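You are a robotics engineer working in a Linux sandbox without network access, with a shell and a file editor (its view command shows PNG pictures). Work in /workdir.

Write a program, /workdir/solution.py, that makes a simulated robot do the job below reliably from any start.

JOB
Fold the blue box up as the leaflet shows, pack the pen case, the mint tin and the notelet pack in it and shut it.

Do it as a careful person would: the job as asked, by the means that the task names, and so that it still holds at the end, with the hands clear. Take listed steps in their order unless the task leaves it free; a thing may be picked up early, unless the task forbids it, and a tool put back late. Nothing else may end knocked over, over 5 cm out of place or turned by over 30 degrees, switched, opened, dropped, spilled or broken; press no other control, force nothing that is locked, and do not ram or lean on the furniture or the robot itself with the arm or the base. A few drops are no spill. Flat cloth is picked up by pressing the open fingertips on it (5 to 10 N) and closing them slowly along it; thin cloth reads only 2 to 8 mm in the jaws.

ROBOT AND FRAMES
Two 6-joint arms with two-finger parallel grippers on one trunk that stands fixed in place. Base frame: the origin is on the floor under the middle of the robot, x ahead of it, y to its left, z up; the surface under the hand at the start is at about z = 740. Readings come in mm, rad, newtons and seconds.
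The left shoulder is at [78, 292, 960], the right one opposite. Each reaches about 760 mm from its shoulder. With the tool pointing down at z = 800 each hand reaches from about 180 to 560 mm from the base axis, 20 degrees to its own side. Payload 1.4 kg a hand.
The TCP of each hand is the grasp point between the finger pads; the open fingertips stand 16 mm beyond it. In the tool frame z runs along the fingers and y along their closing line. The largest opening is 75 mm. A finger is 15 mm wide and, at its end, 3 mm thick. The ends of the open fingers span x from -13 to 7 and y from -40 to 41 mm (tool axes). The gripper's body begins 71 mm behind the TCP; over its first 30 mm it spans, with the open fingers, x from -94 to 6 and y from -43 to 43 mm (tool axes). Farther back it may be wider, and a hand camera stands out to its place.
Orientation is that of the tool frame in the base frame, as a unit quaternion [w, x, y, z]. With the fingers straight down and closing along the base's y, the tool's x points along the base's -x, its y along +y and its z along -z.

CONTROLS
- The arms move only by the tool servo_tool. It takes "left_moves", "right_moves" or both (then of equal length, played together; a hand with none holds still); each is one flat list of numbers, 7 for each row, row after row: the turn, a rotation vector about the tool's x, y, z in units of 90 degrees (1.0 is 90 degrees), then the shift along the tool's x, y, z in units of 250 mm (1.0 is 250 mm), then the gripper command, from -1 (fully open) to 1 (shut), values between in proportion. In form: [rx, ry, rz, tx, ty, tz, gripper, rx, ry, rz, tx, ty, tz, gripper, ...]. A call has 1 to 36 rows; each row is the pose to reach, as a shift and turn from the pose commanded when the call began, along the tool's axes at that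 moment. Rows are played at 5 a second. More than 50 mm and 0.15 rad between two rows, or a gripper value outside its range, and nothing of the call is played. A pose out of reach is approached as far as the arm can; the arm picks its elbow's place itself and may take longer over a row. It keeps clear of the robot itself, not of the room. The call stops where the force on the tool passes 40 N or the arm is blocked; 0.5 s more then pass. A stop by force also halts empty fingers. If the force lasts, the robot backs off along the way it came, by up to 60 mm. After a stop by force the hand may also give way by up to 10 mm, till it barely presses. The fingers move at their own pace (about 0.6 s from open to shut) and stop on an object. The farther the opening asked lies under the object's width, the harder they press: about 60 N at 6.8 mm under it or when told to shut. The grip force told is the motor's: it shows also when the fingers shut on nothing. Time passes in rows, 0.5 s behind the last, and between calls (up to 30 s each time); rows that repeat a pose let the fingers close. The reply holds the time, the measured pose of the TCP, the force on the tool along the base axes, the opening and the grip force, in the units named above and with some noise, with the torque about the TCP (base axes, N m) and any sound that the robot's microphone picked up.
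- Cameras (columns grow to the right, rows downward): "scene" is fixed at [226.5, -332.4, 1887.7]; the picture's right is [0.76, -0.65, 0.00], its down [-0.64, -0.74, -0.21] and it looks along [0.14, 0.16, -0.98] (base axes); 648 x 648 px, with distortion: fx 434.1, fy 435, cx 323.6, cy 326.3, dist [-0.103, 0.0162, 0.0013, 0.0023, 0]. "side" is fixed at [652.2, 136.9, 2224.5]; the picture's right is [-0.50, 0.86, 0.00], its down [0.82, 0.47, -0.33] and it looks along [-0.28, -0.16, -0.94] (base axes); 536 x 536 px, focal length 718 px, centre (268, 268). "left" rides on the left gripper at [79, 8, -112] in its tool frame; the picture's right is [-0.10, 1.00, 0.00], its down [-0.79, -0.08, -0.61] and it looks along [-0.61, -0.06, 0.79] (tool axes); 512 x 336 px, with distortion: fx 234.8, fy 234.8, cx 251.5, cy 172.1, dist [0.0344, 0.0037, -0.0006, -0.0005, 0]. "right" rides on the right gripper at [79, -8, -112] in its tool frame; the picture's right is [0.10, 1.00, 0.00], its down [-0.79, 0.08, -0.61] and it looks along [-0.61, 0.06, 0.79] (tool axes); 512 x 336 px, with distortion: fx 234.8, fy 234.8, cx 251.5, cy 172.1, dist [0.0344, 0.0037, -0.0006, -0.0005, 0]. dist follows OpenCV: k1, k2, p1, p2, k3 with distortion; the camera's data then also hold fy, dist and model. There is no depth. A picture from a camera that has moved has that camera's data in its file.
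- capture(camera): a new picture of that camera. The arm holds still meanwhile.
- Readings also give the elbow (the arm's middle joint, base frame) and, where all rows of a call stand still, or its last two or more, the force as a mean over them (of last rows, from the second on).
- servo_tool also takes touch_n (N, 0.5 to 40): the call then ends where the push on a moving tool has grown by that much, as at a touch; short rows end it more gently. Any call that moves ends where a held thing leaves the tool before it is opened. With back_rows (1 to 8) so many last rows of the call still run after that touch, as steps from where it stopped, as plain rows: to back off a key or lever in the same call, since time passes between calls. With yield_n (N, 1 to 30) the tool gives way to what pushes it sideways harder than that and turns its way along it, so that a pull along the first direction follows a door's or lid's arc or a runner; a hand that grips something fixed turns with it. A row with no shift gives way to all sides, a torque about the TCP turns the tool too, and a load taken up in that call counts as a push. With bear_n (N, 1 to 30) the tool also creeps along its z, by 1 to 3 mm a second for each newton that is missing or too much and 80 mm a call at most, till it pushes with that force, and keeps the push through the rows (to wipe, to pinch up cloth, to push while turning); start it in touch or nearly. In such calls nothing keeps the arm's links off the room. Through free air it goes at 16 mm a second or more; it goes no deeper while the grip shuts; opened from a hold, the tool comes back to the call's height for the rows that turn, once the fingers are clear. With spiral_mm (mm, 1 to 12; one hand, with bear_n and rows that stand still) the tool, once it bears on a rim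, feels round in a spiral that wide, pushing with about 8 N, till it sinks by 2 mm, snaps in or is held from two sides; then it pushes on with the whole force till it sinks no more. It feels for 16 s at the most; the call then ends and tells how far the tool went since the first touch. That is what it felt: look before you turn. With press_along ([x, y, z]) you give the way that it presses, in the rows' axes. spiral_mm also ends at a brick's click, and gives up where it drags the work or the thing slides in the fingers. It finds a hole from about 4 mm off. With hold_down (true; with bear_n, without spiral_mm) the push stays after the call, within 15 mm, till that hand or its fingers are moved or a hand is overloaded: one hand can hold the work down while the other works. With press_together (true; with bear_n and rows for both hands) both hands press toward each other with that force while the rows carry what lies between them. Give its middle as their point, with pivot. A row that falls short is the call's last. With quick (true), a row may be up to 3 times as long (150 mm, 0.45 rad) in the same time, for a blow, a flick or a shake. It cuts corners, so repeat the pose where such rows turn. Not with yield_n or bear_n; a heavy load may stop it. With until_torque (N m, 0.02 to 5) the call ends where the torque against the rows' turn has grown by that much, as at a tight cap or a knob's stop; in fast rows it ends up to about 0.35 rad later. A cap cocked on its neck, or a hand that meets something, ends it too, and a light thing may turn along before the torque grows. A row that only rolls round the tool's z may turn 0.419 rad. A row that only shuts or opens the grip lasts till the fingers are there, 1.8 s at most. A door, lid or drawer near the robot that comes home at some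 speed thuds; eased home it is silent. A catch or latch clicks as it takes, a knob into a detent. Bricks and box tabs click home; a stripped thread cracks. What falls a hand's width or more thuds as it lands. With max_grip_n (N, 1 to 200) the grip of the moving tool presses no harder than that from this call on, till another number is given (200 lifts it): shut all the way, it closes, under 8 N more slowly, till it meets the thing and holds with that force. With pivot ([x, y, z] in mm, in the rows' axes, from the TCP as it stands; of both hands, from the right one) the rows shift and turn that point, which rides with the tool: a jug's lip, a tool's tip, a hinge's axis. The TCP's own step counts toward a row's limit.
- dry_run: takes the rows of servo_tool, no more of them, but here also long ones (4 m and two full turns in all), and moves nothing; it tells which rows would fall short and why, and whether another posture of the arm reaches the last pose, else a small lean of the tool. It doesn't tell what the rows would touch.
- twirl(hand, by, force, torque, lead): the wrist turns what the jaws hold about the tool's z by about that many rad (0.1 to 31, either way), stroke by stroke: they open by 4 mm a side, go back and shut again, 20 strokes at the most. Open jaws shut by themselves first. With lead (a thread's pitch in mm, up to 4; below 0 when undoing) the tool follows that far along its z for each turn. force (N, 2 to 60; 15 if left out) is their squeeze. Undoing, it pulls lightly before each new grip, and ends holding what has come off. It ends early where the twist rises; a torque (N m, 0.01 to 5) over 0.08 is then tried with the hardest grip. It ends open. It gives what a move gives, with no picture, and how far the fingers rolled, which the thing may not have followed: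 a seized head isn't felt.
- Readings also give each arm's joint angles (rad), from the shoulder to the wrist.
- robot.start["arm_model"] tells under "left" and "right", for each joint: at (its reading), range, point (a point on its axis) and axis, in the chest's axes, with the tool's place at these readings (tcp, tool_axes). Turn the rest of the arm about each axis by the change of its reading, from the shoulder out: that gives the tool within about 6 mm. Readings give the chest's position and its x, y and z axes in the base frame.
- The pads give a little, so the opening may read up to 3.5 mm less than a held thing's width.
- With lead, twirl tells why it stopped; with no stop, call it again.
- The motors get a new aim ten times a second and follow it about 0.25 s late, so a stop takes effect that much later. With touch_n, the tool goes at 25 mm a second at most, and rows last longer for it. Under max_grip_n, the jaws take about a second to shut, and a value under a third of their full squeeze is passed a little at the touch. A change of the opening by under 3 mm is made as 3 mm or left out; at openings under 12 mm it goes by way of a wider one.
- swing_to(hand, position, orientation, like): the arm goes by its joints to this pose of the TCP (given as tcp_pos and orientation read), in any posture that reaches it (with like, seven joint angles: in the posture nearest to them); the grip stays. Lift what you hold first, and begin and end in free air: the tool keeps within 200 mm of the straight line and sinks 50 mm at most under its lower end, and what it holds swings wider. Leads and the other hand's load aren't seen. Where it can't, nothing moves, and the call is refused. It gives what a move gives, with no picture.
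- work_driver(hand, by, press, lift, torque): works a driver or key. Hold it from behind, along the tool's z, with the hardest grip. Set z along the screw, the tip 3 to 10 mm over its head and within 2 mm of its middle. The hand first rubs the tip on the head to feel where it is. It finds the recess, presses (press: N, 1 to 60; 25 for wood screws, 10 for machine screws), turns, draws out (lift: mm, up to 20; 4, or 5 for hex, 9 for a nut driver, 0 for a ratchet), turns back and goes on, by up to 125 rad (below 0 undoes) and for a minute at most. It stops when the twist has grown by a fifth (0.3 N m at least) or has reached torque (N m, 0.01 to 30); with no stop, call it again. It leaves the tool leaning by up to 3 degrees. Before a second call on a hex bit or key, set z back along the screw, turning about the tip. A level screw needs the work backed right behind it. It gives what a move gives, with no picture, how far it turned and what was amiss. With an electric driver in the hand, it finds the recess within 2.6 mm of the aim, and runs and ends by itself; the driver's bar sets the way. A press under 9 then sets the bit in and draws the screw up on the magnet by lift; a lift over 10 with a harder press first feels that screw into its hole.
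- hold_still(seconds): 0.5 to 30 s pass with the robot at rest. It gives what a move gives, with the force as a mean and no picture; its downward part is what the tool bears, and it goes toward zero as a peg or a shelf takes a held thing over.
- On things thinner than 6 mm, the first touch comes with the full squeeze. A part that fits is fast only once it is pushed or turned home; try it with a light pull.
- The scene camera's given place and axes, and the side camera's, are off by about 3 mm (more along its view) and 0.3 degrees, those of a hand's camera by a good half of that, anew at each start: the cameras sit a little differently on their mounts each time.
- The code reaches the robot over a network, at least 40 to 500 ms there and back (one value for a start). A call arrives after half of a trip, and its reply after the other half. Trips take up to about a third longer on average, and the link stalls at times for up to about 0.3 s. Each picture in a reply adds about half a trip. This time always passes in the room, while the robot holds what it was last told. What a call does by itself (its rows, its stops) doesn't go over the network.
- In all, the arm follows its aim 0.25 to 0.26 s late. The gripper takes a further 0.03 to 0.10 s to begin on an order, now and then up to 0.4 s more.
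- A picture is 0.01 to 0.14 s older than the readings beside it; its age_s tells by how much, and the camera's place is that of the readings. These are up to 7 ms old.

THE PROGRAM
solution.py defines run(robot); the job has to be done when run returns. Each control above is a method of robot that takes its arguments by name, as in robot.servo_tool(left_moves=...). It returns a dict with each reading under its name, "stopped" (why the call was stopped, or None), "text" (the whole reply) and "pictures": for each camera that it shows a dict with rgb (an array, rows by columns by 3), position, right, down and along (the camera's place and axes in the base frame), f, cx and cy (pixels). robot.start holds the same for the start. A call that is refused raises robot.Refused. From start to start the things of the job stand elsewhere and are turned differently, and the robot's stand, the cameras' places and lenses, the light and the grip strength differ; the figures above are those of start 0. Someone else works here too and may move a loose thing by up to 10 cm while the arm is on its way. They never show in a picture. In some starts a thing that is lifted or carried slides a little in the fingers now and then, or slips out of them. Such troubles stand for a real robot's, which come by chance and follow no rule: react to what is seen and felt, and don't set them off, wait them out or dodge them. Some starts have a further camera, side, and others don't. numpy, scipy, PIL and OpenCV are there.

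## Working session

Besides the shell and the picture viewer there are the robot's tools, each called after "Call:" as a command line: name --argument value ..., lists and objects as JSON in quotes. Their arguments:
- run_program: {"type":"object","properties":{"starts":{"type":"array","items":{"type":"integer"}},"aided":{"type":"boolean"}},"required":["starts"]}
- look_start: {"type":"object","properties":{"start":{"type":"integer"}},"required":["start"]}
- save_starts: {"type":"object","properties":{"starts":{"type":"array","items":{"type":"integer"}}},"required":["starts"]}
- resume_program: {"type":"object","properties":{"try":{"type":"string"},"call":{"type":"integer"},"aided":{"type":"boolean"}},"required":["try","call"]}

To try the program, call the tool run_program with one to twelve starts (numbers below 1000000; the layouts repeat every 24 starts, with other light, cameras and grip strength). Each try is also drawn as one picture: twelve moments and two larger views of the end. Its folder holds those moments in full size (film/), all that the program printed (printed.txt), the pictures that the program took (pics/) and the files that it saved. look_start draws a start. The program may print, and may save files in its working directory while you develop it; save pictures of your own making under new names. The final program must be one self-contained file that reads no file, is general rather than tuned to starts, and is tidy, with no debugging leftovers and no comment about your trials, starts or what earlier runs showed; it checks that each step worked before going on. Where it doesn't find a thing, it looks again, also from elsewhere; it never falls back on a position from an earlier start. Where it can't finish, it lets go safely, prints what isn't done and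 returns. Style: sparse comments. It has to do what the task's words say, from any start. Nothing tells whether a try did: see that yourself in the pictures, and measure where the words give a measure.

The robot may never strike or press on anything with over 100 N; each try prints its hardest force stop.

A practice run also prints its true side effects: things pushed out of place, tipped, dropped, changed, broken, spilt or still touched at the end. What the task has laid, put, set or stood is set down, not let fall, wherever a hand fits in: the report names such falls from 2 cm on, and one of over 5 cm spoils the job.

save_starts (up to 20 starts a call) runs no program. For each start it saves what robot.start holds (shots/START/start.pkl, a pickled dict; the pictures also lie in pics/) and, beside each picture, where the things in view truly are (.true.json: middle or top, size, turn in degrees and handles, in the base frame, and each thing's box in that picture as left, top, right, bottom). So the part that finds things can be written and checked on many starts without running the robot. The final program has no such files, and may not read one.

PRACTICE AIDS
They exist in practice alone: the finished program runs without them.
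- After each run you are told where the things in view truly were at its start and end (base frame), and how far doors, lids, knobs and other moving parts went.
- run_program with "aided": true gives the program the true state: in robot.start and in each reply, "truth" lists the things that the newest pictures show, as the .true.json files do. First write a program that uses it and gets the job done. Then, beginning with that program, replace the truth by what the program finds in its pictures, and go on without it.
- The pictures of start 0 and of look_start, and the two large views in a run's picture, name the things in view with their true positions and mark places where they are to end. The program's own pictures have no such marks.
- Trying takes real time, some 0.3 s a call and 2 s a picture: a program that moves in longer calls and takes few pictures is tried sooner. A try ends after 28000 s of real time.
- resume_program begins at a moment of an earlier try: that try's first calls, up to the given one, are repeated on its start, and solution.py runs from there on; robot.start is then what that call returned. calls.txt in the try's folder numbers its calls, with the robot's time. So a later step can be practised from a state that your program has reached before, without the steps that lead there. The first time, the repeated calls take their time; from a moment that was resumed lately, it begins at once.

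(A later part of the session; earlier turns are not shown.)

```bash
cd /workdir && cat p2.py
```

```text
# ---------------------------------------------------------------- the box

def across(*half):
    return list(half) + [(-u, v) for u, v in half[::-1]]


def panels():
    """name: (parent, a point of the crease, its axis, convex pieces), on the flat blank.

    x runs along the front wall toward the robot, y from the front wall to the lid.
    """
    table = {
        'base': (None, None, None, [across((96.5, -91.6), (96.5, 91.6))]),
        'front': ('base', (0, -91.6), -X, [across((96.8, -139.6), (96.8, -91.6))]),
        'top': ('front', (0, -139.6), -X, [across((94, -146.5), (94, -139.6))]),
        'inner': ('top', (0, -146.5), -X, [across((90.5, -193.3), (94, -146.5))]),
        'back': ('base', (0, 91.6), X, [across((96.5, 91.6), (96.5, 139.6))]),
        'lid': ('back', (0, 139.6), X, [across((92.1, 139.6), (92.1, 312.7))]),
        'flap': ('lid', (0, 312.7), X, [across((87, 312.7), (75, 352.7))])}
    for s in (1, -1):
        def piece(*corners):
            return [[(s * u, v) for u, v in corners]]
        table['inner'][3].extend(piece((36.5, -193.3), (37.5, -196.5), (69.5, -196.5), (70.5, -193.3)))
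        table['side', s] = 'base', (s * 96.5, 0), -s * Y, piece((96.5, -88.3), (144.5, -88.3), (144.5, 88.3), (96.5, 88.3))
        table['wing', s] = 'lid', (s * 92.1, 0), -s * Y, piece(
            (92.1, 147), (100, 148.5), (108, 154), (117, 164), (125, 177), (132, 190), (132, 291), (92.1, 306))
        for e, end in ((1, 143.7), (-1, 148.3)):
            table['ear', s, e] = ('side', s), (0, e * 88.3), e * X, piece(
                (99.6, e * 88.3), (99.6, e * end), (132.5, e * end), (142.8, e * (end - 19.5)), (142.8, e * 88.3))
    return table


PANELS = panels()
CARD = 3.0


def standing(x, y, yaw, mirror):
    flip = np.array([1, mirror, 1])
    return Frame(np.array([x, y, TABLE]) * flip, flip[:, None] * turn(Z, yaw))


def panel(box, name, angles):
    parent, crease, axis, _ = PANELS[name]
    if parent is None:
        return box
    frame = panel(box, parent, angles)
    return frame.hinged(np.array([*crease, CARD / 2]), axis, angles[name]) if name in angles else frame


def wireframe():
    """Corners of each panel, and samples of its edges as (corner, next corner, share of the way, piece)."""
    corners, samples, first = {}, [], 0
    for name, (*_, pieces) in PANELS.items():
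        corners[name] = np.array([(u, v, z) for piece in pieces for z in (0, CARD) for u, v in piece])
        for piece in pieces:
            n = len(piece)
            for face, k in product((0, n), range(n)):
                count = int(norm(np.subtract(piece[k], piece[k - 1])) / 3) + 1
                samples += [(first + face + k, first + face + (k - 1) % n, t, first) for t in np.linspace(0, 1, count + 1)]
            first += 2 * n
    a, b, share, piece = np.array(samples).T
    return corners, a.astype(int), b.astype(int), share[:, None], [np.flatnonzero(piece == p) for p in set(piece)]


CORNERS, EDGE_FROM, EDGE_TO, EDGE_SHARE, PIECES = wireframe()


def corners(box, angles):
    return np.concatenate([panel(box, name, angles).point(CORNERS[name]) for name in PANELS])


def along_edges(points):
    return points[EDGE_FROM] + (points[EDGE_TO] - points[EDGE_FROM]) * EDGE_SHARE


def drawn(pixels, shape, shown=None):
    mask = np.zeros(shape, np.uint8)
    for piece in PIECES:
        piece = piece if shown is None else piece[shown[piece]]
        if len(piece) > 2:
            cv2.fillConvexPoly(mask, cv2.convexHull(np.int32(pixels[piece] * 16)), 1, shift=4)
    return mask


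# ---------------------------------------------------------------- pictures

ITEMS = {'pen case': ((140, 40), (17, 35)), 'mint tin': ((75, 45), (55, 90)), 'notelet pack': ((80, 50), (-9, 9))}
ITEM_HEIGHT = 20
CELL = 2.5
MAP = np.stack(np.meshgrid(np.arange(0, 1100, CELL), np.arange(-750, 750, CELL), [TABLE]), -1)[:, :, 0]


def sample(image, pixels):
    return map_coordinates(image, [pixels[..., 1], pixels[..., 0]], order=1, mode='nearest')


def to_cells(points):
    return (points - MAP[0, 0])[..., :2] / CELL


def from_cells(cells):
    return MAP[0, 0] + np.append(cells, 0) * CELL


class View:
    """One picture, with the points where the blue card's outline shows against the table."""

    def __init__(self, camera, picture, joints=None):
        self.camera, self.joints = camera, joints
        self.rgb = cv2.GaussianBlur(np.float32(picture['rgb']), (0, 0), 0.8)
        self.focal = np.array([picture['f'], picture.get('fy', picture['f'])])
        self.centre = np.array([picture['cx'], picture['cy']])
        self.dist = np.array(picture.get('dist', np.zeros(5)), float)
        u, _, vt = np.linalg.svd(np.array([picture[axis] for axis in ('right', 'down', 'along')]).T)
        self.given = Frame(np.array(picture['position'], float), u @ vt)
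        red, blue = self.rgb[..., 0], self.rgb[..., 2]
        self.blue = (blue - red) / (blue + red + 10)
        self.rays, self.outward = self.outline(red)

    def outline(self, red):
        rings = cv2.findContours(np.uint8(self.blue > 0.14), cv2.RETR_EXTERNAL, cv2.CHAIN_APPROX_NONE)[0]
        p = np.concatenate([np.zeros((1, 2))] + [ring[::3, 0] for ring in rings if len(ring) > 30])
        n = unit(np.stack([sample(cv2.Sobel(red, -1, *order), p) for order in ((1, 0), (0, 1))], -1))
        outside, inside = sample(red, p + 4 * n), sample(red, p - 2 * n)
        clear = (outside > 1.9 * inside) & (outside > 50) & (p > 4).all(1) & (p + 5 < red.shape[::-1]).all(1)
        steps = np.arange(-3, 5.1, 0.5)
        rise = np.diff(sample(red, p[:, None] + n[:, None] * steps[:, None])).clip(1e-3) ** 3
        p = p + n * (rise @ (steps[1:] - 0.25) / rise.sum(1))[:, None]
        flat = cv2.undistortPoints(((p - self.centre) / self.focal)[:, None], np.eye(3), self.dist)[:, 0]
        return np.c_[flat, np.ones(len(p))][clear], n[clear]

    def frame(self, state):
        """Where the camera truly is, after the errors of its mount and of the arm that carries it."""
        error = state.get(('mount', self.camera), np.zeros(6))
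        origin, R = self.given.point(error[:3]), self.given.R @ rotation(rad(error[3:]))
        if ('arm', self.camera) in state:
            p0, R0 = forward(self.camera, self.joints)[:2]
            p1, R1 = forward(self.camera, self.joints + rad(state['arm', self.camera]))[:2]
            origin, R = p1 + R1 @ R0.T @ (origin - p0), R1 @ R0.T @ R
        return Frame(origin, R)

    def pixels(self, state, points):
        x, y, z = np.moveaxis(self.frame(state).local(points), -1, 0)
        x, y = x / z.clip(1), y / z.clip(1)
        k1, k2, p1, p2, k3 = self.dist
        r = x * x + y * y
        gain = 1 + r * (k1 + r * (k2 + r * k3)) + 2 * p1 * y + 2 * p2 * x
        pixels = np.stack([x * gain + p2 * r, y * gain + p1 * r], -1) * self.focal + self.centre
        return np.where(r[..., None] < 1.3 * norm(self.centre / self.focal) ** 2, pixels, -9)

    def from_above(self, state, image, height=0):
        return cv2.remap(np.float32(image), np.float32(self.pixels(state, MAP + height * Z)), None, cv2.INTER_LINEAR)

    def match(self, points):
        """For each outline point the nearest edge of the model's silhouette, and how far off it is."""
        places = along_edges(points)
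        shown = places[:, 2] > 20
        pixels = places[:, :2] / places[:, 2:].clip(20) * self.focal + self.centre + 60
        size = np.array(self.blue.shape) + 120
        mask = drawn(2 * pixels, 2 * size, shown)
        normal = unit(np.cross(points[EDGE_FROM], points[EDGE_TO])[:, :2])
        side = sample(mask, 2 * pixels - 2 * normal).astype(int) - sample(mask, 2 * pixels + 2 * normal)
        rim = np.flatnonzero(shown & (side != 0) & (pixels > 0).all(1) & (pixels < size[::-1]).all(1))
        if not len(rim):
            return np.zeros(len(self.rays), int), np.full(len(self.rays), 1e3)
        seen = self.rays[:, :2] * self.focal + self.centre + 60
        tree = cKDTree(np.c_[pixels, 12 * normal * side[:, None]][rim])
        nearest = rim[tree.query(np.c_[seen, 12 * self.outward])[1]]
        return nearest, norm(pixels[nearest] - seen, axis=1)

    def misfit(self, points, edges):
        lines = np.cross(points[EDGE_FROM[edges]], points[EDGE_TO[edges]])
        return (lines * self.rays).sum(1) / norm(lines[:, :2], axis=1).clip(1e-6) * self.focal[0]


def box_frame(state):
    return standing(*state['place'], state['mirror'])


def fit(state, views, spread, scales=(20, 14, 10, 7, 5, 4, 3, 2.5, 2, 2)):
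    """Adjust the entries named in `spread` till the model's outline lies on the pictures' outlines.

    Returns the new state, and for each picture the distances of its outline points from the model.
    """
    cuts = np.cumsum([np.size(s) for s in spread.values()])

    def changed(x):
        parts = zip(spread.items(), np.split(x, cuts[:-1]))
        return {**state, **{key: state.get(key, 0) + part.reshape(np.shape(s)) * s for (key, s), part in parts}}

    def seen(x):
        now = changed(x)
        points = corners(box_frame(now), now)
        return [view.frame(now).local(points) for view in views]

    def misfits(x):
        return np.concatenate([view.misfit(points, match[0]) for view, points, match in zip(views, seen(x), matches)])

    x = np.zeros(cuts[-1])
    for scale in scales:
        matches = [view.match(points) for view, points in zip(views, seen(x))]
        weight = np.concatenate([0.2 / scale / (1 + (off / (1.5 * scale)) ** 2) ** 2 for _, off in matches])
        r = misfits(x)
        J = np.array([misfits(x + step) - r for step in np.eye(len(x)) * 1e-3]) * 1e3
        x -= np.linalg.solve(J * weight @ J.T + np.eye(len(x)), J * weight @ r + x)
    return changed(x), [view.match(points)[1] for view, points in zip(views, seen(x))]


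def search_box(state, view):
    """The box's place, looked for all over the table, and the share of it that shows blue there."""
    score = np.where(view.blue > 0.14, 1, np.where(view.rgb[..., 0] > 80, -1, 0))
    score = view.from_above(state, score)[::2, ::2]
    eye = view.frame(state).origin - box_frame(state).origin
    shape, half, best = along_edges(corners(HOME, state)), 78, (-1, None)
    for yaw in range(0, 360, 4):
        points = shape @ standing(0, 0, yaw, state['mirror']).R.T
        points = eye + (points - eye) * eye[2] / (eye[2] - points[:, 2:])
        mask = drawn(points[:, :2] / (2 * CELL) + half, (2 * half + 1,) * 2)
        template = np.float32(2.0 * mask - cv2.dilate(mask, np.ones((7, 7))))
        _, share, _, cell = cv2.minMaxLoc(cv2.filter2D(score, -1, template / mask.sum(), borderType=cv2.BORDER_CONSTANT))
        if share > best[0]:
            x, y, _ = from_cells(2 * np.array(cell))
            best = share, np.array([x, y * state['mirror'], yaw])
    return best


def find_item(state, view, name):
    """The item's frame on the table (x along it) and how well its size agrees, or None."""
    size, (low, high) = ITEMS[name]
    hue, saturation, value = cv2.split(cv2.cvtColor(np.uint8(view.rgb), cv2.COLOR_RGB2HSV))
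    colour = ((hue.astype(int) - low) % 180 <= high - low) & (saturation > (130 if low == 17 else 55)) & (value > 30)
    colour = cv2.morphologyEx(np.uint8(colour), cv2.MORPH_OPEN, np.ones((3, 3)))
    footprint = np.uint8(np.minimum(*[view.from_above(state, colour, h) for h in (8, ITEM_HEIGHT)]) > 0.5)
    best = None
    for ring in cv2.findContours(cv2.morphologyEx(footprint, cv2.MORPH_CLOSE, np.ones((7, 7))),
                                 cv2.RETR_EXTERNAL, cv2.CHAIN_APPROX_NONE)[0]:
        centre, sides, angle = cv2.minAreaRect(ring)
        error = abs(np.sort(sides)[::-1] * CELL + 1 - size).max()
        if cv2.contourArea(ring) * CELL ** 2 > 400 and (best is None or error < best[1]):
            best = Frame(from_cells(centre), turn(Z, angle + 90 * (sides[0] < sides[1]))), error
    return best


def find_leaflet(state, view):
    """The middle of the leaflet's foot (x pointing behind it) and its half width, by its blue drawings."""
    blank = along_edges(corners(box_frame(state), state))
    ink = np.uint8(view.from_above(state, view.blue - np.median(view.blue[view.rgb[..., 0] > 80])) > 0.11)
    ink &= 1 - cv2.dilate(drawn(to_cells(blank), ink.shape), np.ones((9, 9)))
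    points = MAP[(cv2.morphologyEx(ink, cv2.MORPH_OPEN, np.ones((5, 5))) > 0) & (MAP[..., 0] > blank[:, 0].mean() + 100)
                 & (view.from_above(state, view.rgb[..., 2] - 0.9 * view.rgb[..., 1]) > 0)]
    if len(points) < 300:
        return Frame(X * (blank[:, 0].max() + 50), np.eye(3)), 600
    R = max((turn(Z, a) for a in range(-35, 36)), key=lambda R: (np.bincount(np.int32(points @ R[:, 0] / 8 + 99)) ** 2).sum())
    low, high = np.percentile(points @ R, [0.3, 99.7], axis=0)
    return Frame(R @ [low[0] - 15, (low[1] + high[1]) / 2, TABLE], R), (high[1] - low[1]) / 2 + 25


def find_table_edge(state, view):
    """The x of the table's near edge, or of whatever hides it."""
    grey = np.log(view.from_above(state, view.rgb[..., 0]) + 10)[abs(MAP[:, 0, 1]) < 450]
    x, step = MAP[0, 2:-2, 0], grey[:, 4:] - grey[:, :-4]
    middle = corners(box_frame(state), state)[:, 0].mean()
    sharp = ((step > 0.1) & (grey[:, :-4] > 2.4)).mean(0) > 0.33
    return x[sharp & (x < middle - 50)].max(initial=100) - CELL
```

```bash
cd /workdir && cat p3.py && echo ------- && cat p4.py && echo ------- && cat dv.py && echo ------ && cat mock.py
```

```text
# ---------------------------------------------------------------- moving

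class Arms:
    def __init__(self, robot):
        self.robot, self.reply = robot, robot.start
        self.state = {('arm', hand): np.zeros(6) for hand in SIGN}
        self.sent, self.aim = {}, {}
        for hand in SIGN:
            self.adopt(hand, self.width(hand))

    def joints(self, hand):
        return np.delete(self.reply[hand + '_joint angles'], 2)

    def width(self, hand):
        return self.reply[hand + '_gripper_width']

    def pose(self, hand):
        return Frame(*forward(hand, self.joints(hand) + rad(self.state['arm', hand]))[:2])

    def lag(self, hand):
        return self.pose(hand).point(self.aim[hand].at) - self.aim[hand].point

    def adopt(self, hand, width):
        self.sent[hand] = self.joints(hand)
        self.aim[hand] = self.pose(hand).aim(TIP, np.eye(3), width, TIP)

    def command(self, hand, aim):
        """Joint angles that lie beyond the aim by as much as the soft joints give under its force."""
        q = aim.joints(hand)
        points, axes = forward(hand, q)[2:]
        return q + np.cross(axes, aim.point - points) @ aim.force / STIFFNESS - rad(self.state['arm', hand])

    def rows(self, paths, step, swing):
        rows, now = [], {hand: self.aim[hand] for hand in paths}
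        for k in range(max(map(len, paths.values()))):
            goal = {hand: path[min(k, len(path) - 1)] for hand, path in paths.items()}
            count = 1
            for hand, b in goal.items():
                a = now[hand]
                poses = [forward(hand, self.command(hand, a.toward(b, t)))[:2] for t in np.linspace(0, 1, 5)]
                for (p0, R0), (p1, R1) in zip(poses, poses[1:]):
                    count = max(count, norm(p1 - p0) * 4 / 40, norm(rotvec(R0.T @ R1)) * 4 / 0.125)
                count = max(count, norm(b.point - a.point - a.R @ (b.at - a.at)) / step,
                            deg(norm(rotvec(a.R.T @ b.R))) / swing)
            count = int(np.ceil(count))
            rows += [{hand: now[hand].toward(goal[hand], i / count) for hand in paths} for i in range(1, count + 1)]
            now = goal
        return rows

    def move(self, paths, step=45, swing=8, rest=0, **options):
        """Play {hand: [Aim, ...]}; tell whether all of it was played."""
        rows = self.rows(paths, step, swing)
        rows += rows[-1:] * rest
        if min(margin(aim.joints(hand)) for row in rows for hand, aim in row.items()) < -6:
            raise Failed('a pose is out of reach')
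        for first in range(0, len(rows), 36):
            moves = {}
            for hand in paths:
                start, flat = Frame(*forward(hand, self.sent[hand])[:2]), []
                for row in rows[first:first + 36]:
                    self.aim[hand], self.sent[hand] = row[hand], self.command(hand, row[hand]).clip(LOW + 0.01, HIGH - 0.01)
                    p, R = forward(hand, self.sent[hand])[:2]
                    grip = np.clip(1 - row[hand].width / 37.5, -1, 1)
                    flat += [*rotvec(start.R.T @ R) / (np.pi / 2), *start.local(p) / 250, grip]
                moves[hand + '_moves'] = [float(value) for value in flat]
            self.reply = self.robot.servo_tool(**moves, **options)
            if self.reply['stopped'] or 'out of reach' in self.reply['text']:
                for hand in SIGN if self.reply['stopped'] else paths:
                    self.adopt(hand, self.aim[hand].width)
                return False
        return True

    def go(self, hand, *aims, **options):
        return self.move({hand: aims}, **options)

    def wait(self, seconds):
        self.reply = self.robot.hold_still(seconds=seconds)

    def route(self, hand, aim):
        """A way by the joints, raised where the fingertips would sink."""
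        now, way = self.aim[hand], []
        qa, qb = now.joints(hand), aim.joints(hand)
        for t in np.linspace(0, 1, int(abs(qb - qa).max() / 0.45) + 2)[1:-1]:
            between, pose = now.toward(aim, t), Frame(*forward(hand, qa + (qb - qa) * t)[:2])
            point = pose.point(between.at)
            way.append(between.but(R=pose.R, point=point + Z * max(0, between.point[2] - point[2])))
        return way + [aim]

    def travel(self, hand, aim, **options):
        return self.go(hand, *self.route(hand, aim), **options)

    def park(self, *hands):
        self.move({hand: self.route(hand, Aim(np.array([250, 330 * SIGN[hand], 950]), tool(-X), 75)) for hand in hands})

    def view(self, camera):
        picture = self.robot.capture(camera=camera)['pictures'][camera]
        return View(camera, picture, self.joints(camera) if camera in SIGN else None)
-------


# ---------------------------------------------------------------- the job

SIDEWAYS = 520
PLACE = np.array([20, 20, 5])


class Job(Arms):
    def room(self, points, radius=0):
        """How far points keep from the leaflet, which leans back, and from the ends of the table."""
        x, y, z = np.moveaxis(self.leaflet.local(points), -1, 0)
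        gap = np.maximum(0.87 * -x + 0.45 * z, abs(y) - self.leaflet_width)
        return (np.minimum(gap, SIDEWAYS + 20 - abs(points[..., 1])) - radius).min(-1)

    def ease(self, hand, *aims):
        return np.min([np.minimum(aim.ease(hand), self.room(aim.bulk(), BULK[:, 3]) / 2) for aim in aims], 0)

    @property
    def box(self):
        return box_frame(self.state)

    def survey(self):
        self.park(*SIGN)
        view = self.view('scene')
        self.state.update(mirror=1, place=np.array([400, 0, 180]))
        share, (x, y, yaw) = search_box(self.state, view)
        mirror = 1 if 90 < yaw < 270 else -1
        self.state.update(mirror=mirror, place=np.array([x, y * mirror, yaw if mirror > 0 else (180 - yaw) % 360]))
        self.front, self.back = ('left', 'right')[::mirror]
        self.state = fit(self.state, [view], {'place': PLACE})[0]
        self.leaflet, self.leaflet_width = find_leaflet(self.state, view)
        self.edge = find_table_edge(self.state, view)
        return view

    def lookouts(self, hand, count):
        """Unlike postures from which the hand's camera sees the blank's outline."""
        aims = []
        for side, lean, tilt, u, v, distance in product(range(0, 360, 45), (-25, 10), (-25, 0, 25), (-70, 70),
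                                                        (-140, 0, 140, 280), (130, 200)):
            R = turn(Z, side) @ turn(X, tilt) @ tool(X, lean)
            sight = R @ [-0.5, 0, 0.87]
            if sight[2] * distance < -95:
                aims.append(self.box.aim([u, v, 0] - distance * sight, R, 75, TIP))
        batch = Aim(np.array([aim.point for aim in aims]), np.array([aim.R for aim in aims]), 75)
        good = np.flatnonzero((self.ease(hand, batch) > 14) & (batch.bulk()[..., 1] * SIGN[hand] > -150).all(1))
        q, chosen = batch.joints(hand)[good] * [3, 3, 2, 1, 1, 0.7], [0]
        for _ in range(count):
            chosen.append(norm(q[:, None] - q[chosen[1:] or chosen], axis=2).min(1).argmax())
        return [aims[good[k]] for k in sorted(chosen[1:], key=lambda k: q[k, 5])]

    def calibrate(self, overview):
        """Learn the errors of the joints' readings and of the cameras' mounts from views of the flat blank."""
        views, spread = [overview], {'place': PLACE, ('mount', 'scene'): np.array([3, 3, 6, 0.3, 0.3, 0.3])}
        for hand in SIGN:
            spread['arm', hand] = np.array([1, 1.5, 2, 2.5, 2.5, 3])
            spread['mount', hand] = np.array([1.2, 1.2, 1.2, 0.2, 0.2, 0.2])
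            for aim in self.lookouts(hand, 7):
                self.travel(hand, aim)
                views.append(self.view(hand))
            self.park(hand)
        self.state, off = fit(self.state, views, spread)
        return off
-------

import pickle, builtins, os, glob, traceback
np.set_printoptions(precision=1,suppress=True,linewidth=200)
def log(*a):
    with open('log.txt','a') as f: builtins.print(*[round(float(x),1) if isinstance(x,(float,np.floating)) else x for x in a],file=f)
def run(robot):
    D={'pics':[],'moves':[]}
    class J(Job):
        def view(s,c):
            p=s.robot.capture(camera=c)['pictures'][c]; j=s.joints(c) if c in SIGN else None; D['pics'].append((c,p,j)); return View(c,p,j)
        def move(s,paths,**k):
            rows=s.rows(paths,45,8); Q={h:[s.sent[h]]+[s.command(h,r[h]) for r in rows] for h in paths}
            ok=Job.move(s,paths,**k)
            if not ok: log(s.reply['text'][:300])
            else: D['moves']+=[(h,np.array(Q[h]),s.joints(h)) for h in paths]
            return ok
    j=J(robot)
    try: off=j.calibrate(j.survey()); log(j.state); log([(int((o<3).sum()),int((o<25).sum())) for o in off])
    finally: pickle.dump(D,open('data.pkl','wb'))
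------
import sys,runpy,os,numpy as np,dev,p1
from p1 import forward,inverse,rotation,SIGN
class M:
    Refused=RuntimeError; mock=True
    def __init__(s,n):
        s.start=dev.start(n); s.T=dev.truth(n); s.start['truth']=list(s.T.values()); s.layout=n
        s.p={h:forward(h,np.delete(s.start[h+'_joint angles'],2))[:2] for h in SIGN}; s.w={h:75 for h in SIGN}; s.n=0; s.t=0
    def rep(s):
        r=dict(s.start); r['text']=''; s.n+=1; r['time']=s.t
        for h in SIGN: r[h+'_joint angles']=np.insert(inverse(h,*s.p[h]),2,0); r[h+'_tcp_pos']=s.p[h][0]; r[h+'_gripper_width']=s.w[h]
        return r
    def servo_tool(s,**k):
        for h in SIGN:
            if h+'_moves' in k:
                m=np.reshape(k[h+'_moves'],(-1,7)); p,R=s.p[h]; r=m[-1]; m0=np.r_[np.zeros((1,7)),m]
                assert np.linalg.norm(np.diff(m0,axis=0)[:,3:6],axis=1).max()<0.2 and len(m)<=36
                assert max(np.linalg.norm(p1.rotvec(rotation(a[:3]*np.pi/2).T@rotation(b[:3]*np.pi/2))) for a,b in zip(m0,m))<0.15
                s.p[h]=(p+R@r[3:6]*250,R@rotation(r[:3]*np.pi/2)); s.w[h]=(1-r[6])*37.5
        s.t+=len(m)/5+.7
        return s.rep()
    def capture(s,camera): return s.start
    def hold_still(s,seconds): assert .5<=seconds<=30; s.t+=seconds; return s.rep()
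if __name__=='__main__':
    src=os.path.abspath('solution.py'); os.makedirs('/tmp/mock',exist_ok=True); os.chdir('/tmp/mock')
    if os.path.exists('log.txt'): os.remove('log.txt')
    for n in (range(24) if sys.argv[1]=='all' else map(int,sys.argv[1:])):
        m=M(n); runpy.run_path(src)['run'](m); print('mock ok',n,'calls',m.n,'time',int(m.t))
```

```bash
cd /workdir && cat s1.py && echo ------- && cat s2.py && echo ------- && cat aid.py && echo ------ && cat core.py
```

```text
FINGER = np.array([(x, s * y, z) for z in range(16, -56, -2) for s in (-1, 1)
                   for y in [np.interp(-z, [-16, -3, 12, 22, 35, 55], [3, 5.5, 9, 14, 20, 30])]
                   for x in (6.3, np.interp(-z, [-16, -6, 7, 17, 36, 50], [-5, -13, -24, -35, -60, -90]))])
def raise_flap(g,h,hinge,out,L,cam,lean,phi=32,grip=11,P=28,d=19):
    axis=np.cross(out,Z); R0=tool(cam,lean); sy=np.sign(R0[:,1]@out)
    def A(f,w,dz=0,F=0,cmd=None):
        return g.at(hinge-out*d+Z*(1.5+dz),turn(axis,f)@R0,w if cmd is None else cmd,[6,-sy*w/2,16],-F*Z)
    w0=min(L+d+8,75)
    g.travel(h,A(-2,w0,70))
    for k in range(6):
        g.go(h,A(-2,w0,8),step=25,max_grip_n=grip)
        g.go(h,A(-2,w0,-1),A(-2,w0,0,P),step=6)
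        g.go(h,A(-2,L+d,0,P,0),rest=2); g.rep(h,'shut'); w=g.width(h)
        g.go(h,A(phi,w-3,0,P*0.8,0),swing=4); g.reply=g.robot.hold_still(seconds=2); g.rep(h,'tilted'); g.see(h)
        if 1<g.width(h)<8: return True
        if g.width(h)>20: grip=25; d=6; P=20; w0=66
        a=g.aim[h]; a=a.but(force=0*Z); a=a._replace(point=g.place(h,a.at)*[1,1,0]+Z*746)
        g.go(h,a,a.but(width=min(75,max(50,g.width(h)+16))),rest=2); g.see(h)
def crease(g,h,hinge,out,cam,lean,t,wait=8):
    axis=np.cross(out,Z); R0=tool(cam,lean)
    def C(t,w,r=14,F=0): return g.at(hinge+turn(axis,t)@out*r,turn(axis,t-90)@R0,w,[6,0,16],-F*Z)
    g.go(h,C(120,0,5),rest=10); g.go(h,C(85,0,5),C(85,30,6),C(85,30,6),C(85,30),C(85,0),rest=3,max_grip_n=200)
    g.go(h,C(t,0,F=4),swing=5); g.robot.hold_still(seconds=wait); g.rep(h,t); g.see(h)
    g.go(h,C(88,0),C(88,30),rest=2); g.go(h,C(88,30,80)); g.see(h)
def hold(g,h,p,R,P):
    g.travel(h,g.at(np.r_[p,80],R,0,[6,0,16])); g.go(h,g.at(np.r_[p,10],R,0,[6,0,16]),step=30)
    g.go(h,g.at(np.r_[p,1],R,0,[6,0,16]),g.at(np.r_[p,3],R,0,[6,0,16],-P*Z),step=6)
def unhold(g,h):
    a=Aim(*g.aim[h]).but(force=0*Z); g.go(h,a,a.but(10*Z),a.but(85*Z))
def ear(g,h,s,e,R,top,side=85,wait=8):
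    body=(FINGER-TIP)@R.T; body=body[body[:,2]<16]
    def A(t,z=31,gap=0):
        c,n=np.cos(rad(t)),np.sin(rad(t)); d=np.array([-s*n,e*c,0]); N=np.array([s*c,e*n,0])
        return g.at(np.array([s*(96.5+40*np.cos(rad(side))),e*88.3,z])+d*33+N*(1.5+gap-(body@N).min()),R,0)
    g.go(h,A(-12,85,6)); g.go(h,A(-12,31,6),*[A(t) for t in np.linspace(0,top,10)],step=15)
    g.robot.hold_still(seconds=wait); g.rep(h,('ear',s,e)); g.see(h)
    g.go(h,A(120),A(100),A(80),A(80,85),step=20); g.see(h)

def ear2(g,h,s,e,t0,top=149,wait=8):
    def A(t,w,z=24):
        c,n=np.cos(rad(t)),np.sin(rad(t)); d=np.array([-s*n,e*c,0])
        return g.at(np.array([s*97.5,e*88.3,z])+d*(36+6*flip),tool(d*flip,12),w,[6,0,16])
    m={}
    for flip in(1,-1): m[flip]=min(A(t,0).margin(h) for t in np.linspace(t0,top,12))
    flip=max(m,key=m.get); log('ear',s,e,np.array(list(m.values()))*57)
    g.travel(h,A(t0,30,85),max_grip_n=30); g.go(h,A(t0,30),A(t0,0),step=20,rest=2); g.rep(h,'ear pinch')
    g.go(h,*[A(t,0) for t in np.linspace(t0,top,8)])
    g.robot.hold_still(seconds=wait); g.rep(h,('ear',s,e)); g.see(h)
    b=0.66*top-13; g.go(h,*[A(t,0) for t in np.linspace(top,b,4)],A(b,24),rest=2); g.go(h,A(b,24,90)); g.see(h)
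-------
class Frame(namedtuple('Frame', 'origin R')):
    def point(self, p): return self.origin + np.asarray(p, float) @ self.R.T
    def aim(self, p, R, width, at=TIP, force=np.zeros(3)):
        return Aim(self.point(p), self.R @ R, width, np.asarray(at, float), self.R @ force)
    def hinged(self, pivot, axis, degrees):
        T = turn(axis, degrees)
        return Frame(self.point(pivot - T @ pivot), self.R @ T)
def lidframe(f,bw,l): return f.hinged([0,91.6,1.5],X,bw).hinged([0,139.6,1.5],X,l)
def grab(f,w=0,z=14,F=np.zeros(3)): return f.aim([20,-88.2,z],tool(X,15),w,[6,0,16],F)
def flapaim(f,bw,l,a,w,r=18,lean=15):
    return lidframe(f,bw,l).hinged([0,312.7,1.5],X,a-90).aim([0,312.7,1.5+r],tool(X,lean),w,[6,0,16])
def wingaim(f,bw,l,s,a,w,back=0,lean=0):
    R=np.array([-s*X,np.cross(-Y,-s*X),-Y]).T@turn(Y,-lean)
    return lidframe(f,bw,l).hinged([s*92.1,0,1.5],-s*Y,a).aim(np.array([s*110,278,1.5])-back*R[:,2],R,w,[6,0,16])
def F(x,y,yaw,z=740,pitch=0): return Frame(np.array([x,y,z]),turn(Z,yaw)).hinged([0,-93,0],X,pitch)
def fork(f,bw,l,fl,a,b,u=10,force=np.zeros(3),lean=15,more=0,back=0):
    L=lidframe(Frame(np.zeros(3),np.eye(3)),bw,l); P=L.point([u,312.7-a,0]); Q=L.hinged([0,312.7,1.5],X,fl).point([u,312.7+b,0])
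    d=P-Q; w=norm(d)+more; R=turn(X,deg(np.arctan2(d[2],d[1])))@tool(X,lean)
    return f.aim(P-back*R[:,2],R,w,[6,-w/2,16],force)
BULK = np.array([(79, 0, -112, 32), (-44, 0, -166, 48), (-44, 0, -120, 46), (-60, 0, -36, 25), (0, 0, 0, 20)]
                + [(x, y, -85, 22) for x in (-90, 0) for y in (-43, 43)])
def shelf_gap(aim):
    c = aim.point + (BULK[:, :3] - aim.at) @ aim.R.T
    d = np.c_[c[:, 0] - 160, abs(c[:, 1]) - 435, abs(c[:, 2] - 841) - 21]
    return (norm(np.maximum(d, 0), axis=1) - BULK[:, 3]).min()
-------
import pickle, builtins, os, glob
np.set_printoptions(precision=1,suppress=True,linewidth=200)
OFFS={0:{'left':rad([-0.5,0.71,-0.53,0.61,-0.22,0.14]),'right':rad([0.12,-0.21,0.88,-1.27,0.1,0.73])},
9:{'left':rad([0.11,0.35,-0.15,0.54,1.48,1.72]),'right':rad([0.03,1.61,-2.16,2.61,0.68,-2.75])}}
def log(*a):
    with open('log.txt','a') as f: builtins.print(*[round(float(x),1) if isinstance(x,(float,np.floating)) else x for x in a],file=f)
BASEPIV={'back wall':(0,91.6),'front wall':(0,-91.6),'left side':(-96.5,0),'right side':(96.5,0)}
SHORT=lambda n:''.join(w[0] for w in n.split()[2:]).upper()
STATES={}
class Spy:
    """wraps robot: numbers calls, logs notable text"""
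    def __init__(s,robot,n=0): s.r=robot; s.n=n; s.start=robot.start; s.Refused=robot.Refused
    def __getattr__(s,k):
        def f(**kw):
            r=getattr(s.r,k)(**kw); s.n+=1
            if k=='servo_tool':
                x=[l for l in r['text'].split('\n') if l and not l.startswith(('time','left_','right_','chest')) and 'joints allow' not in l and 'stops so far' not in l]
                if x: log('  !!',s.n,[l[:150] for l in x])
            return r
        return f
class Dev(Arms):
    def __init__(s,robot,start=0,resume=None,n0=0):
        if resume:
            s.__dict__.update(pickle.loads(pickle.load(open('/workdir/runs/%s/states.pkl'%resume[0],'rb'))[resume[1]])); s.robot=Spy(robot,resume[1])
            if 'p' in vars(robot): robot.p=dict(s.sent)
        else:
            r=Spy(robot,n0)
            if 'left_force' not in r.start: r.start=r.hold_still(seconds=0.5)
            Arms.__init__(s,r); s.offset=OFFS[start]; s.T={t['name']:t for t in robot.start['truth']}; s.fit(s.T); s.ang={}
    def mark(s,tag=''):
        d={k:v for k,v in s.__dict__.items() if k!='robot'}; d['reply']={k:v for k,v in s.reply.items() if k!='pictures'}; d['aim']={h:tuple(a) for h,a in s.aim.items()}
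        STATES[s.robot.n]=pickle.dumps(d); pickle.dump(STATES,open('states.pkl','wb'))
    def move(s,*a,**k):
        s.aim={h:Aim(*v) for h,v in s.aim.items()}; return Arms.move(s,*a,**k)
    def fit(s,T):
        if 'blue box' not in T or ('p' in vars(s.robot.r) and hasattr(s,'o')): return
        A=[(0,0)];B=[T['blue box']['centre'][:2]]
        for n,p in BASEPIV.items():
            if 'blue box '+n in T: A.append(p);B.append(T['blue box '+n]['pivot'][:2])
        A=np.array(A);B=np.array(B);a=A-A.mean(0);b=B-B.mean(0); y=rad(T['blue box']['yaw'])
        th=np.arctan2((a[:,0]*b[:,1]-a[:,1]*b[:,0]).sum()+3300*np.sin(y),(a*b).sum()+3300*np.cos(y)); s.B=rotation(th*Z)
        s.o=np.r_[B.mean(0)-s.B[:2,:2]@A.mean(0),740]
    def see(s,*cams,tag=''):
        T={}
        for c in cams:
            for t in s.robot.capture(camera=c)['truth']: T[t['name']]=t
        s.T.update(T); s.fit(T); new={SHORT(n):t['now'] for n,t in T.items() if 'now' in t}
        log('   SEE',s.robot.n,tag,s.o[:2],deg(np.arctan2(s.B[1,0],s.B[0,0])),'tilt',T.get('blue box',{}).get('tilt'),' '.join('%s=%.0f'%(k,v) for k,v in sorted(new.items()) if abs(v-s.ang.get(k,0))>0.9))
        s.ang.update({k:v for k,v in new.items() if abs(v-s.ang.get(k,0))>0.9}); s.mark()
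    def at(s,p,R,w,at=TIP,force=np.zeros(3)): return Aim(s.o+s.B@np.asarray(p,float),s.B@R,w,np.asarray(at,float),s.B@force)
    def rep(s,h,tag=''):
        a=Aim(*s.aim[h]); p=s.place(h,a.at)
        log(s.robot.n,tag,h[0],'at',s.B.T@(p-s.o),'lag',s.B.T@(p-a.point),'rot',s.B.T@deg(rotvec(s.pose(h)[1]@a.R.T)),'F',s.B.T@s.reply[h+'_force'],'M',np.round(s.B.T@s.reply[h+'_torque']*1000).astype(int),'w',s.width(h),s.reply[h+'_gripper_force'])
    def park(s,h): s.travel(h,Aim(np.array([270,400.*SIGN[h],960]),tool(-X),70))
------
from collections import namedtuple

import cv2
import numpy as np
from scipy.ndimage import map_coordinates
from scipy.optimize import least_squares
from scipy.spatial import cKDTree

rad, deg, norm = np.radians, np.degrees, np.linalg.norm
X, Y, Z = np.eye(3)


class Failed(Exception):
    pass


def unit(v):
    return np.asarray(v, float) / norm(v)


def rotation(vector):
    return cv2.Rodrigues(np.asarray(vector, float))[0]


def turn(axis, degrees):
    return rotation(unit(axis) * rad(degrees))


def rotvec(R):
    v = np.array([R[2, 1] - R[1, 2], R[0, 2] - R[2, 0], R[1, 0] - R[0, 1]]) / 2
    if np.trace(R) < -0.9:
        return cv2.Rodrigues(np.ascontiguousarray(R))[0].ravel()
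    return v * np.arctan2(norm(v), (np.trace(R) - 1) / 2) / max(norm(v), 1e-12)


# ---------------------------------------------------------------- arms

SIGN = {'left': 1, 'right': -1}
OTHER = {'left': 'right', 'right': 'left'}
LOW = np.array([-2.583, -1.536, 0.49, -1.536, 0.035, -2.059])
HIGH = np.array([3.019, 2.059, 3.054, 1.536, 3.107, 2.059])
UPPER, FORE, BEND, WRIST = 264.0, 252.24, 0.24017, 74.0
TOOL = np.array([44.0, 0, 166.3])
TIP = np.array([0, 0, 16.0])
STIFFNESS = np.array([80, 80, 80, 12, 10, 10]) * 1000.0


def forward(hand, q):
    """TCP, tool axes, and a point and the axis of each joint."""
    s = SIGN[hand]
    heading = rotation(-s * q[0] * Z)
    across = heading[:, 1]
    base = np.array([60, 300.0 * s, 960])
    shoulder = base + 20 * heading[:, 0]
    elbow = shoulder + UPPER * heading @ rotation(q[1] * Y) @ Z
    wrist = elbow + FORE * heading @ rotation((q[1] + q[2] - BEND) * Y) @ Z
    link = heading @ rotation((q[1] + q[2] + q[3]) * Y)
    centre = wrist + WRIST * link[:, 2]
    R = link @ rotation(-s * (q[4] - np.pi / 2) * X) @ rotation(-s * q[5] * Z)
    points = np.array([base, shoulder, elbow, wrist, centre, centre])
    axes = np.array([-s * Z, across, across, across, -s * link[:, 0], -s * R[:, 2]])
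    return centre + R @ TOOL, R, points, axes


def inverse(hand, p, R):
    s = SIGN[hand]
    w = p - R @ TOOL - [60, 300.0 * s, 960]
    heading = np.arctan2(w[1], w[0])
    M = rotation(-heading * Z) @ R
    pitch = np.arctan2(M[0, 2], M[2, 2]) % (2 * np.pi)
    N = rotation(-pitch * Y) @ M
    r, z = np.hypot(w[0], w[1]) - 20 - WRIST * np.sin(pitch), w[2] - WRIST * np.cos(pitch)
    elbow = np.arccos(np.clip((r * r + z * z - UPPER ** 2 - FORE ** 2) / (2 * UPPER * FORE), -1, 1))
    lift = np.arctan2(r, z) - np.arctan2(FORE * np.sin(elbow), UPPER + FORE * np.cos(elbow))
    return np.array([-s * heading, lift, elbow + BEND, pitch - lift - elbow - BEND,
                     np.pi / 2 - s * np.arctan2(-N[1, 2], N[2, 2]), -s * np.arctan2(-N[0, 1], N[0, 0])])


class Aim(namedtuple('Aim', 'point R width at force', defaults=(TIP, np.zeros(3)))):
    """The tool's point `at` is to lie at `point` and push there with `force`."""

    def joints(self, hand):
        return inverse(hand, self.point - self.R @ self.at, self.R)

    def margin(self, hand):
        q = self.joints(hand)
        return min((q - LOW).min(), (HIGH - q).min())

    def toward(self, other, t):
        mixed = [a + (np.asarray(b) - a) * t for a, b in zip(self, other)]
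        return Aim(*mixed)._replace(R=self.R @ rotation(rotvec(self.R.T @ other.R) * t))

    def but(self, shift=0, **changes):
        return self._replace(point=self.point + shift, **changes)


class Arms:
    def __init__(self, robot):
        self.robot, self.reply = robot, robot.start
        self.offset = {hand: np.zeros(6) for hand in SIGN}
        self.sent, self.aim = {}, {}
        for hand in SIGN:
            self.adopt(hand, self.width(hand))

    def joints(self, hand):
        return np.delete(self.reply[hand + '_joint angles'], 2)

    def width(self, hand):
        return self.reply[hand + '_gripper_width']

    def pose(self, hand):
        return forward(hand, self.joints(hand) + self.offset[hand])[:2]

    def place(self, hand, at=TIP):
        p, R = self.pose(hand)
        return p + R @ at

    def adopt(self, hand, width):
        self.sent[hand] = forward(hand, self.joints(hand))[:2]
        self.aim[hand] = Aim(self.place(hand), self.pose(hand)[1], width)

    def command(self, hand, aim):
        q = aim.joints(hand)
        points, axes = forward(hand, q)[2:]
        give = np.cross(axes, aim.point - points) @ aim.force / STIFFNESS
        return forward(hand, q + give - self.offset[hand])[:2]

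    def rows(self, paths, step, swing):
        rows, now = [], {hand: self.aim[hand] for hand in paths}
        for k in range(max(map(len, paths.values()))):
            goal = {hand: path[min(k, len(path) - 1)] for hand, path in paths.items()}
            count = 1
            for hand, b in goal.items():
                a = now[hand]
                poses = [self.command(hand, a.toward(b, t)) for t in np.linspace(0, 1, 5)]
                for (p0, R0), (p1, R1) in zip(poses, poses[1:]):
                    count = max(count, norm(p1 - p0) * 4 / 45, norm(rotvec(R0.T @ R1)) * 4 / 0.135)
                count = max(count, norm(b.point - a.point - a.R @ (b.at - a.at)) / step,
                            deg(norm(rotvec(a.R.T @ b.R))) / swing)
            count = int(np.ceil(count))
            rows += [{hand: now[hand].toward(goal[hand], i / count) for hand in paths} for i in range(1, count + 1)]
            now = goal
        return rows

    def move(self, paths, step=45, swing=8, rest=0, **options):
        """Play {hand: [Aim, ...]}; tell whether all of it was played."""
        rows = self.rows(paths, step, swing)
        rows += rows[-1:] * rest
        if min(aim.margin(hand) for row in rows for hand, aim in row.items()) < -0.05:
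            raise Failed('a pose is out of reach')
        for first in range(0, len(rows), 36):
            moves = {}
            for hand in paths:
                (p0, R0), flat = self.sent[hand], []
                for row in rows[first:first + 36]:
                    self.aim[hand] = row[hand]
                    p, R = self.sent[hand] = self.command(hand, row[hand])
                    grip = np.clip(1 - row[hand].width / 37.5, -1, 1)
                    flat += [*rotvec(R0.T @ R) / (np.pi / 2), *R0.T @ (p - p0) / 250, grip]
                moves[hand + '_moves'] = [float(value) for value in flat]
            self.reply = self.robot.servo_tool(**moves, **options)
            if self.reply['stopped'] or 'out of reach' in self.reply['text']:
                for hand in SIGN if self.reply['stopped'] else paths:
                    self.adopt(hand, self.aim[hand].width)
                return False
        return True

    def go(self, hand, *aims, **options):
        return self.move({hand: aims}, **options)

    def wanted(self, hand):
        """The push that would bring the soft arm to where it is aimed."""
        aim = Aim(*self.aim[hand])
        points, axes = forward(hand, aim.joints(hand))[2:]
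        levers = np.cross(axes, aim.point - points)
        softness = levers.T @ (levers / STIFFNESS[:, None])
        return aim.force + np.linalg.solve(softness, aim.point - self.place(hand, aim.at))

    def route(self, hand, a, b):
        """A straight way for the fingertips, the wrist turning as its joints allow."""
        qa, qb = a.joints(hand), b.joints(hand)
        count = int(np.abs(qb - qa).max() / 0.5) + 1
        return [a.toward(b, t)._replace(R=forward(hand, qa + (qb - qa) * t)[1]) for t in np.arange(1, count) / count] + [b]

    def travel(self, hand, aim, **options):
        return self.go(hand, *self.route(hand, Aim(*self.aim[hand]), aim), **options)


def tool(camera_side, lean=0):
    """Fingers down, the camera toward `camera_side`, the wrist leaning to that side."""
    x = unit(camera_side)
    return np.array([x, np.cross(-Z, x), -Z]).T @ turn(Y, -lean)
```

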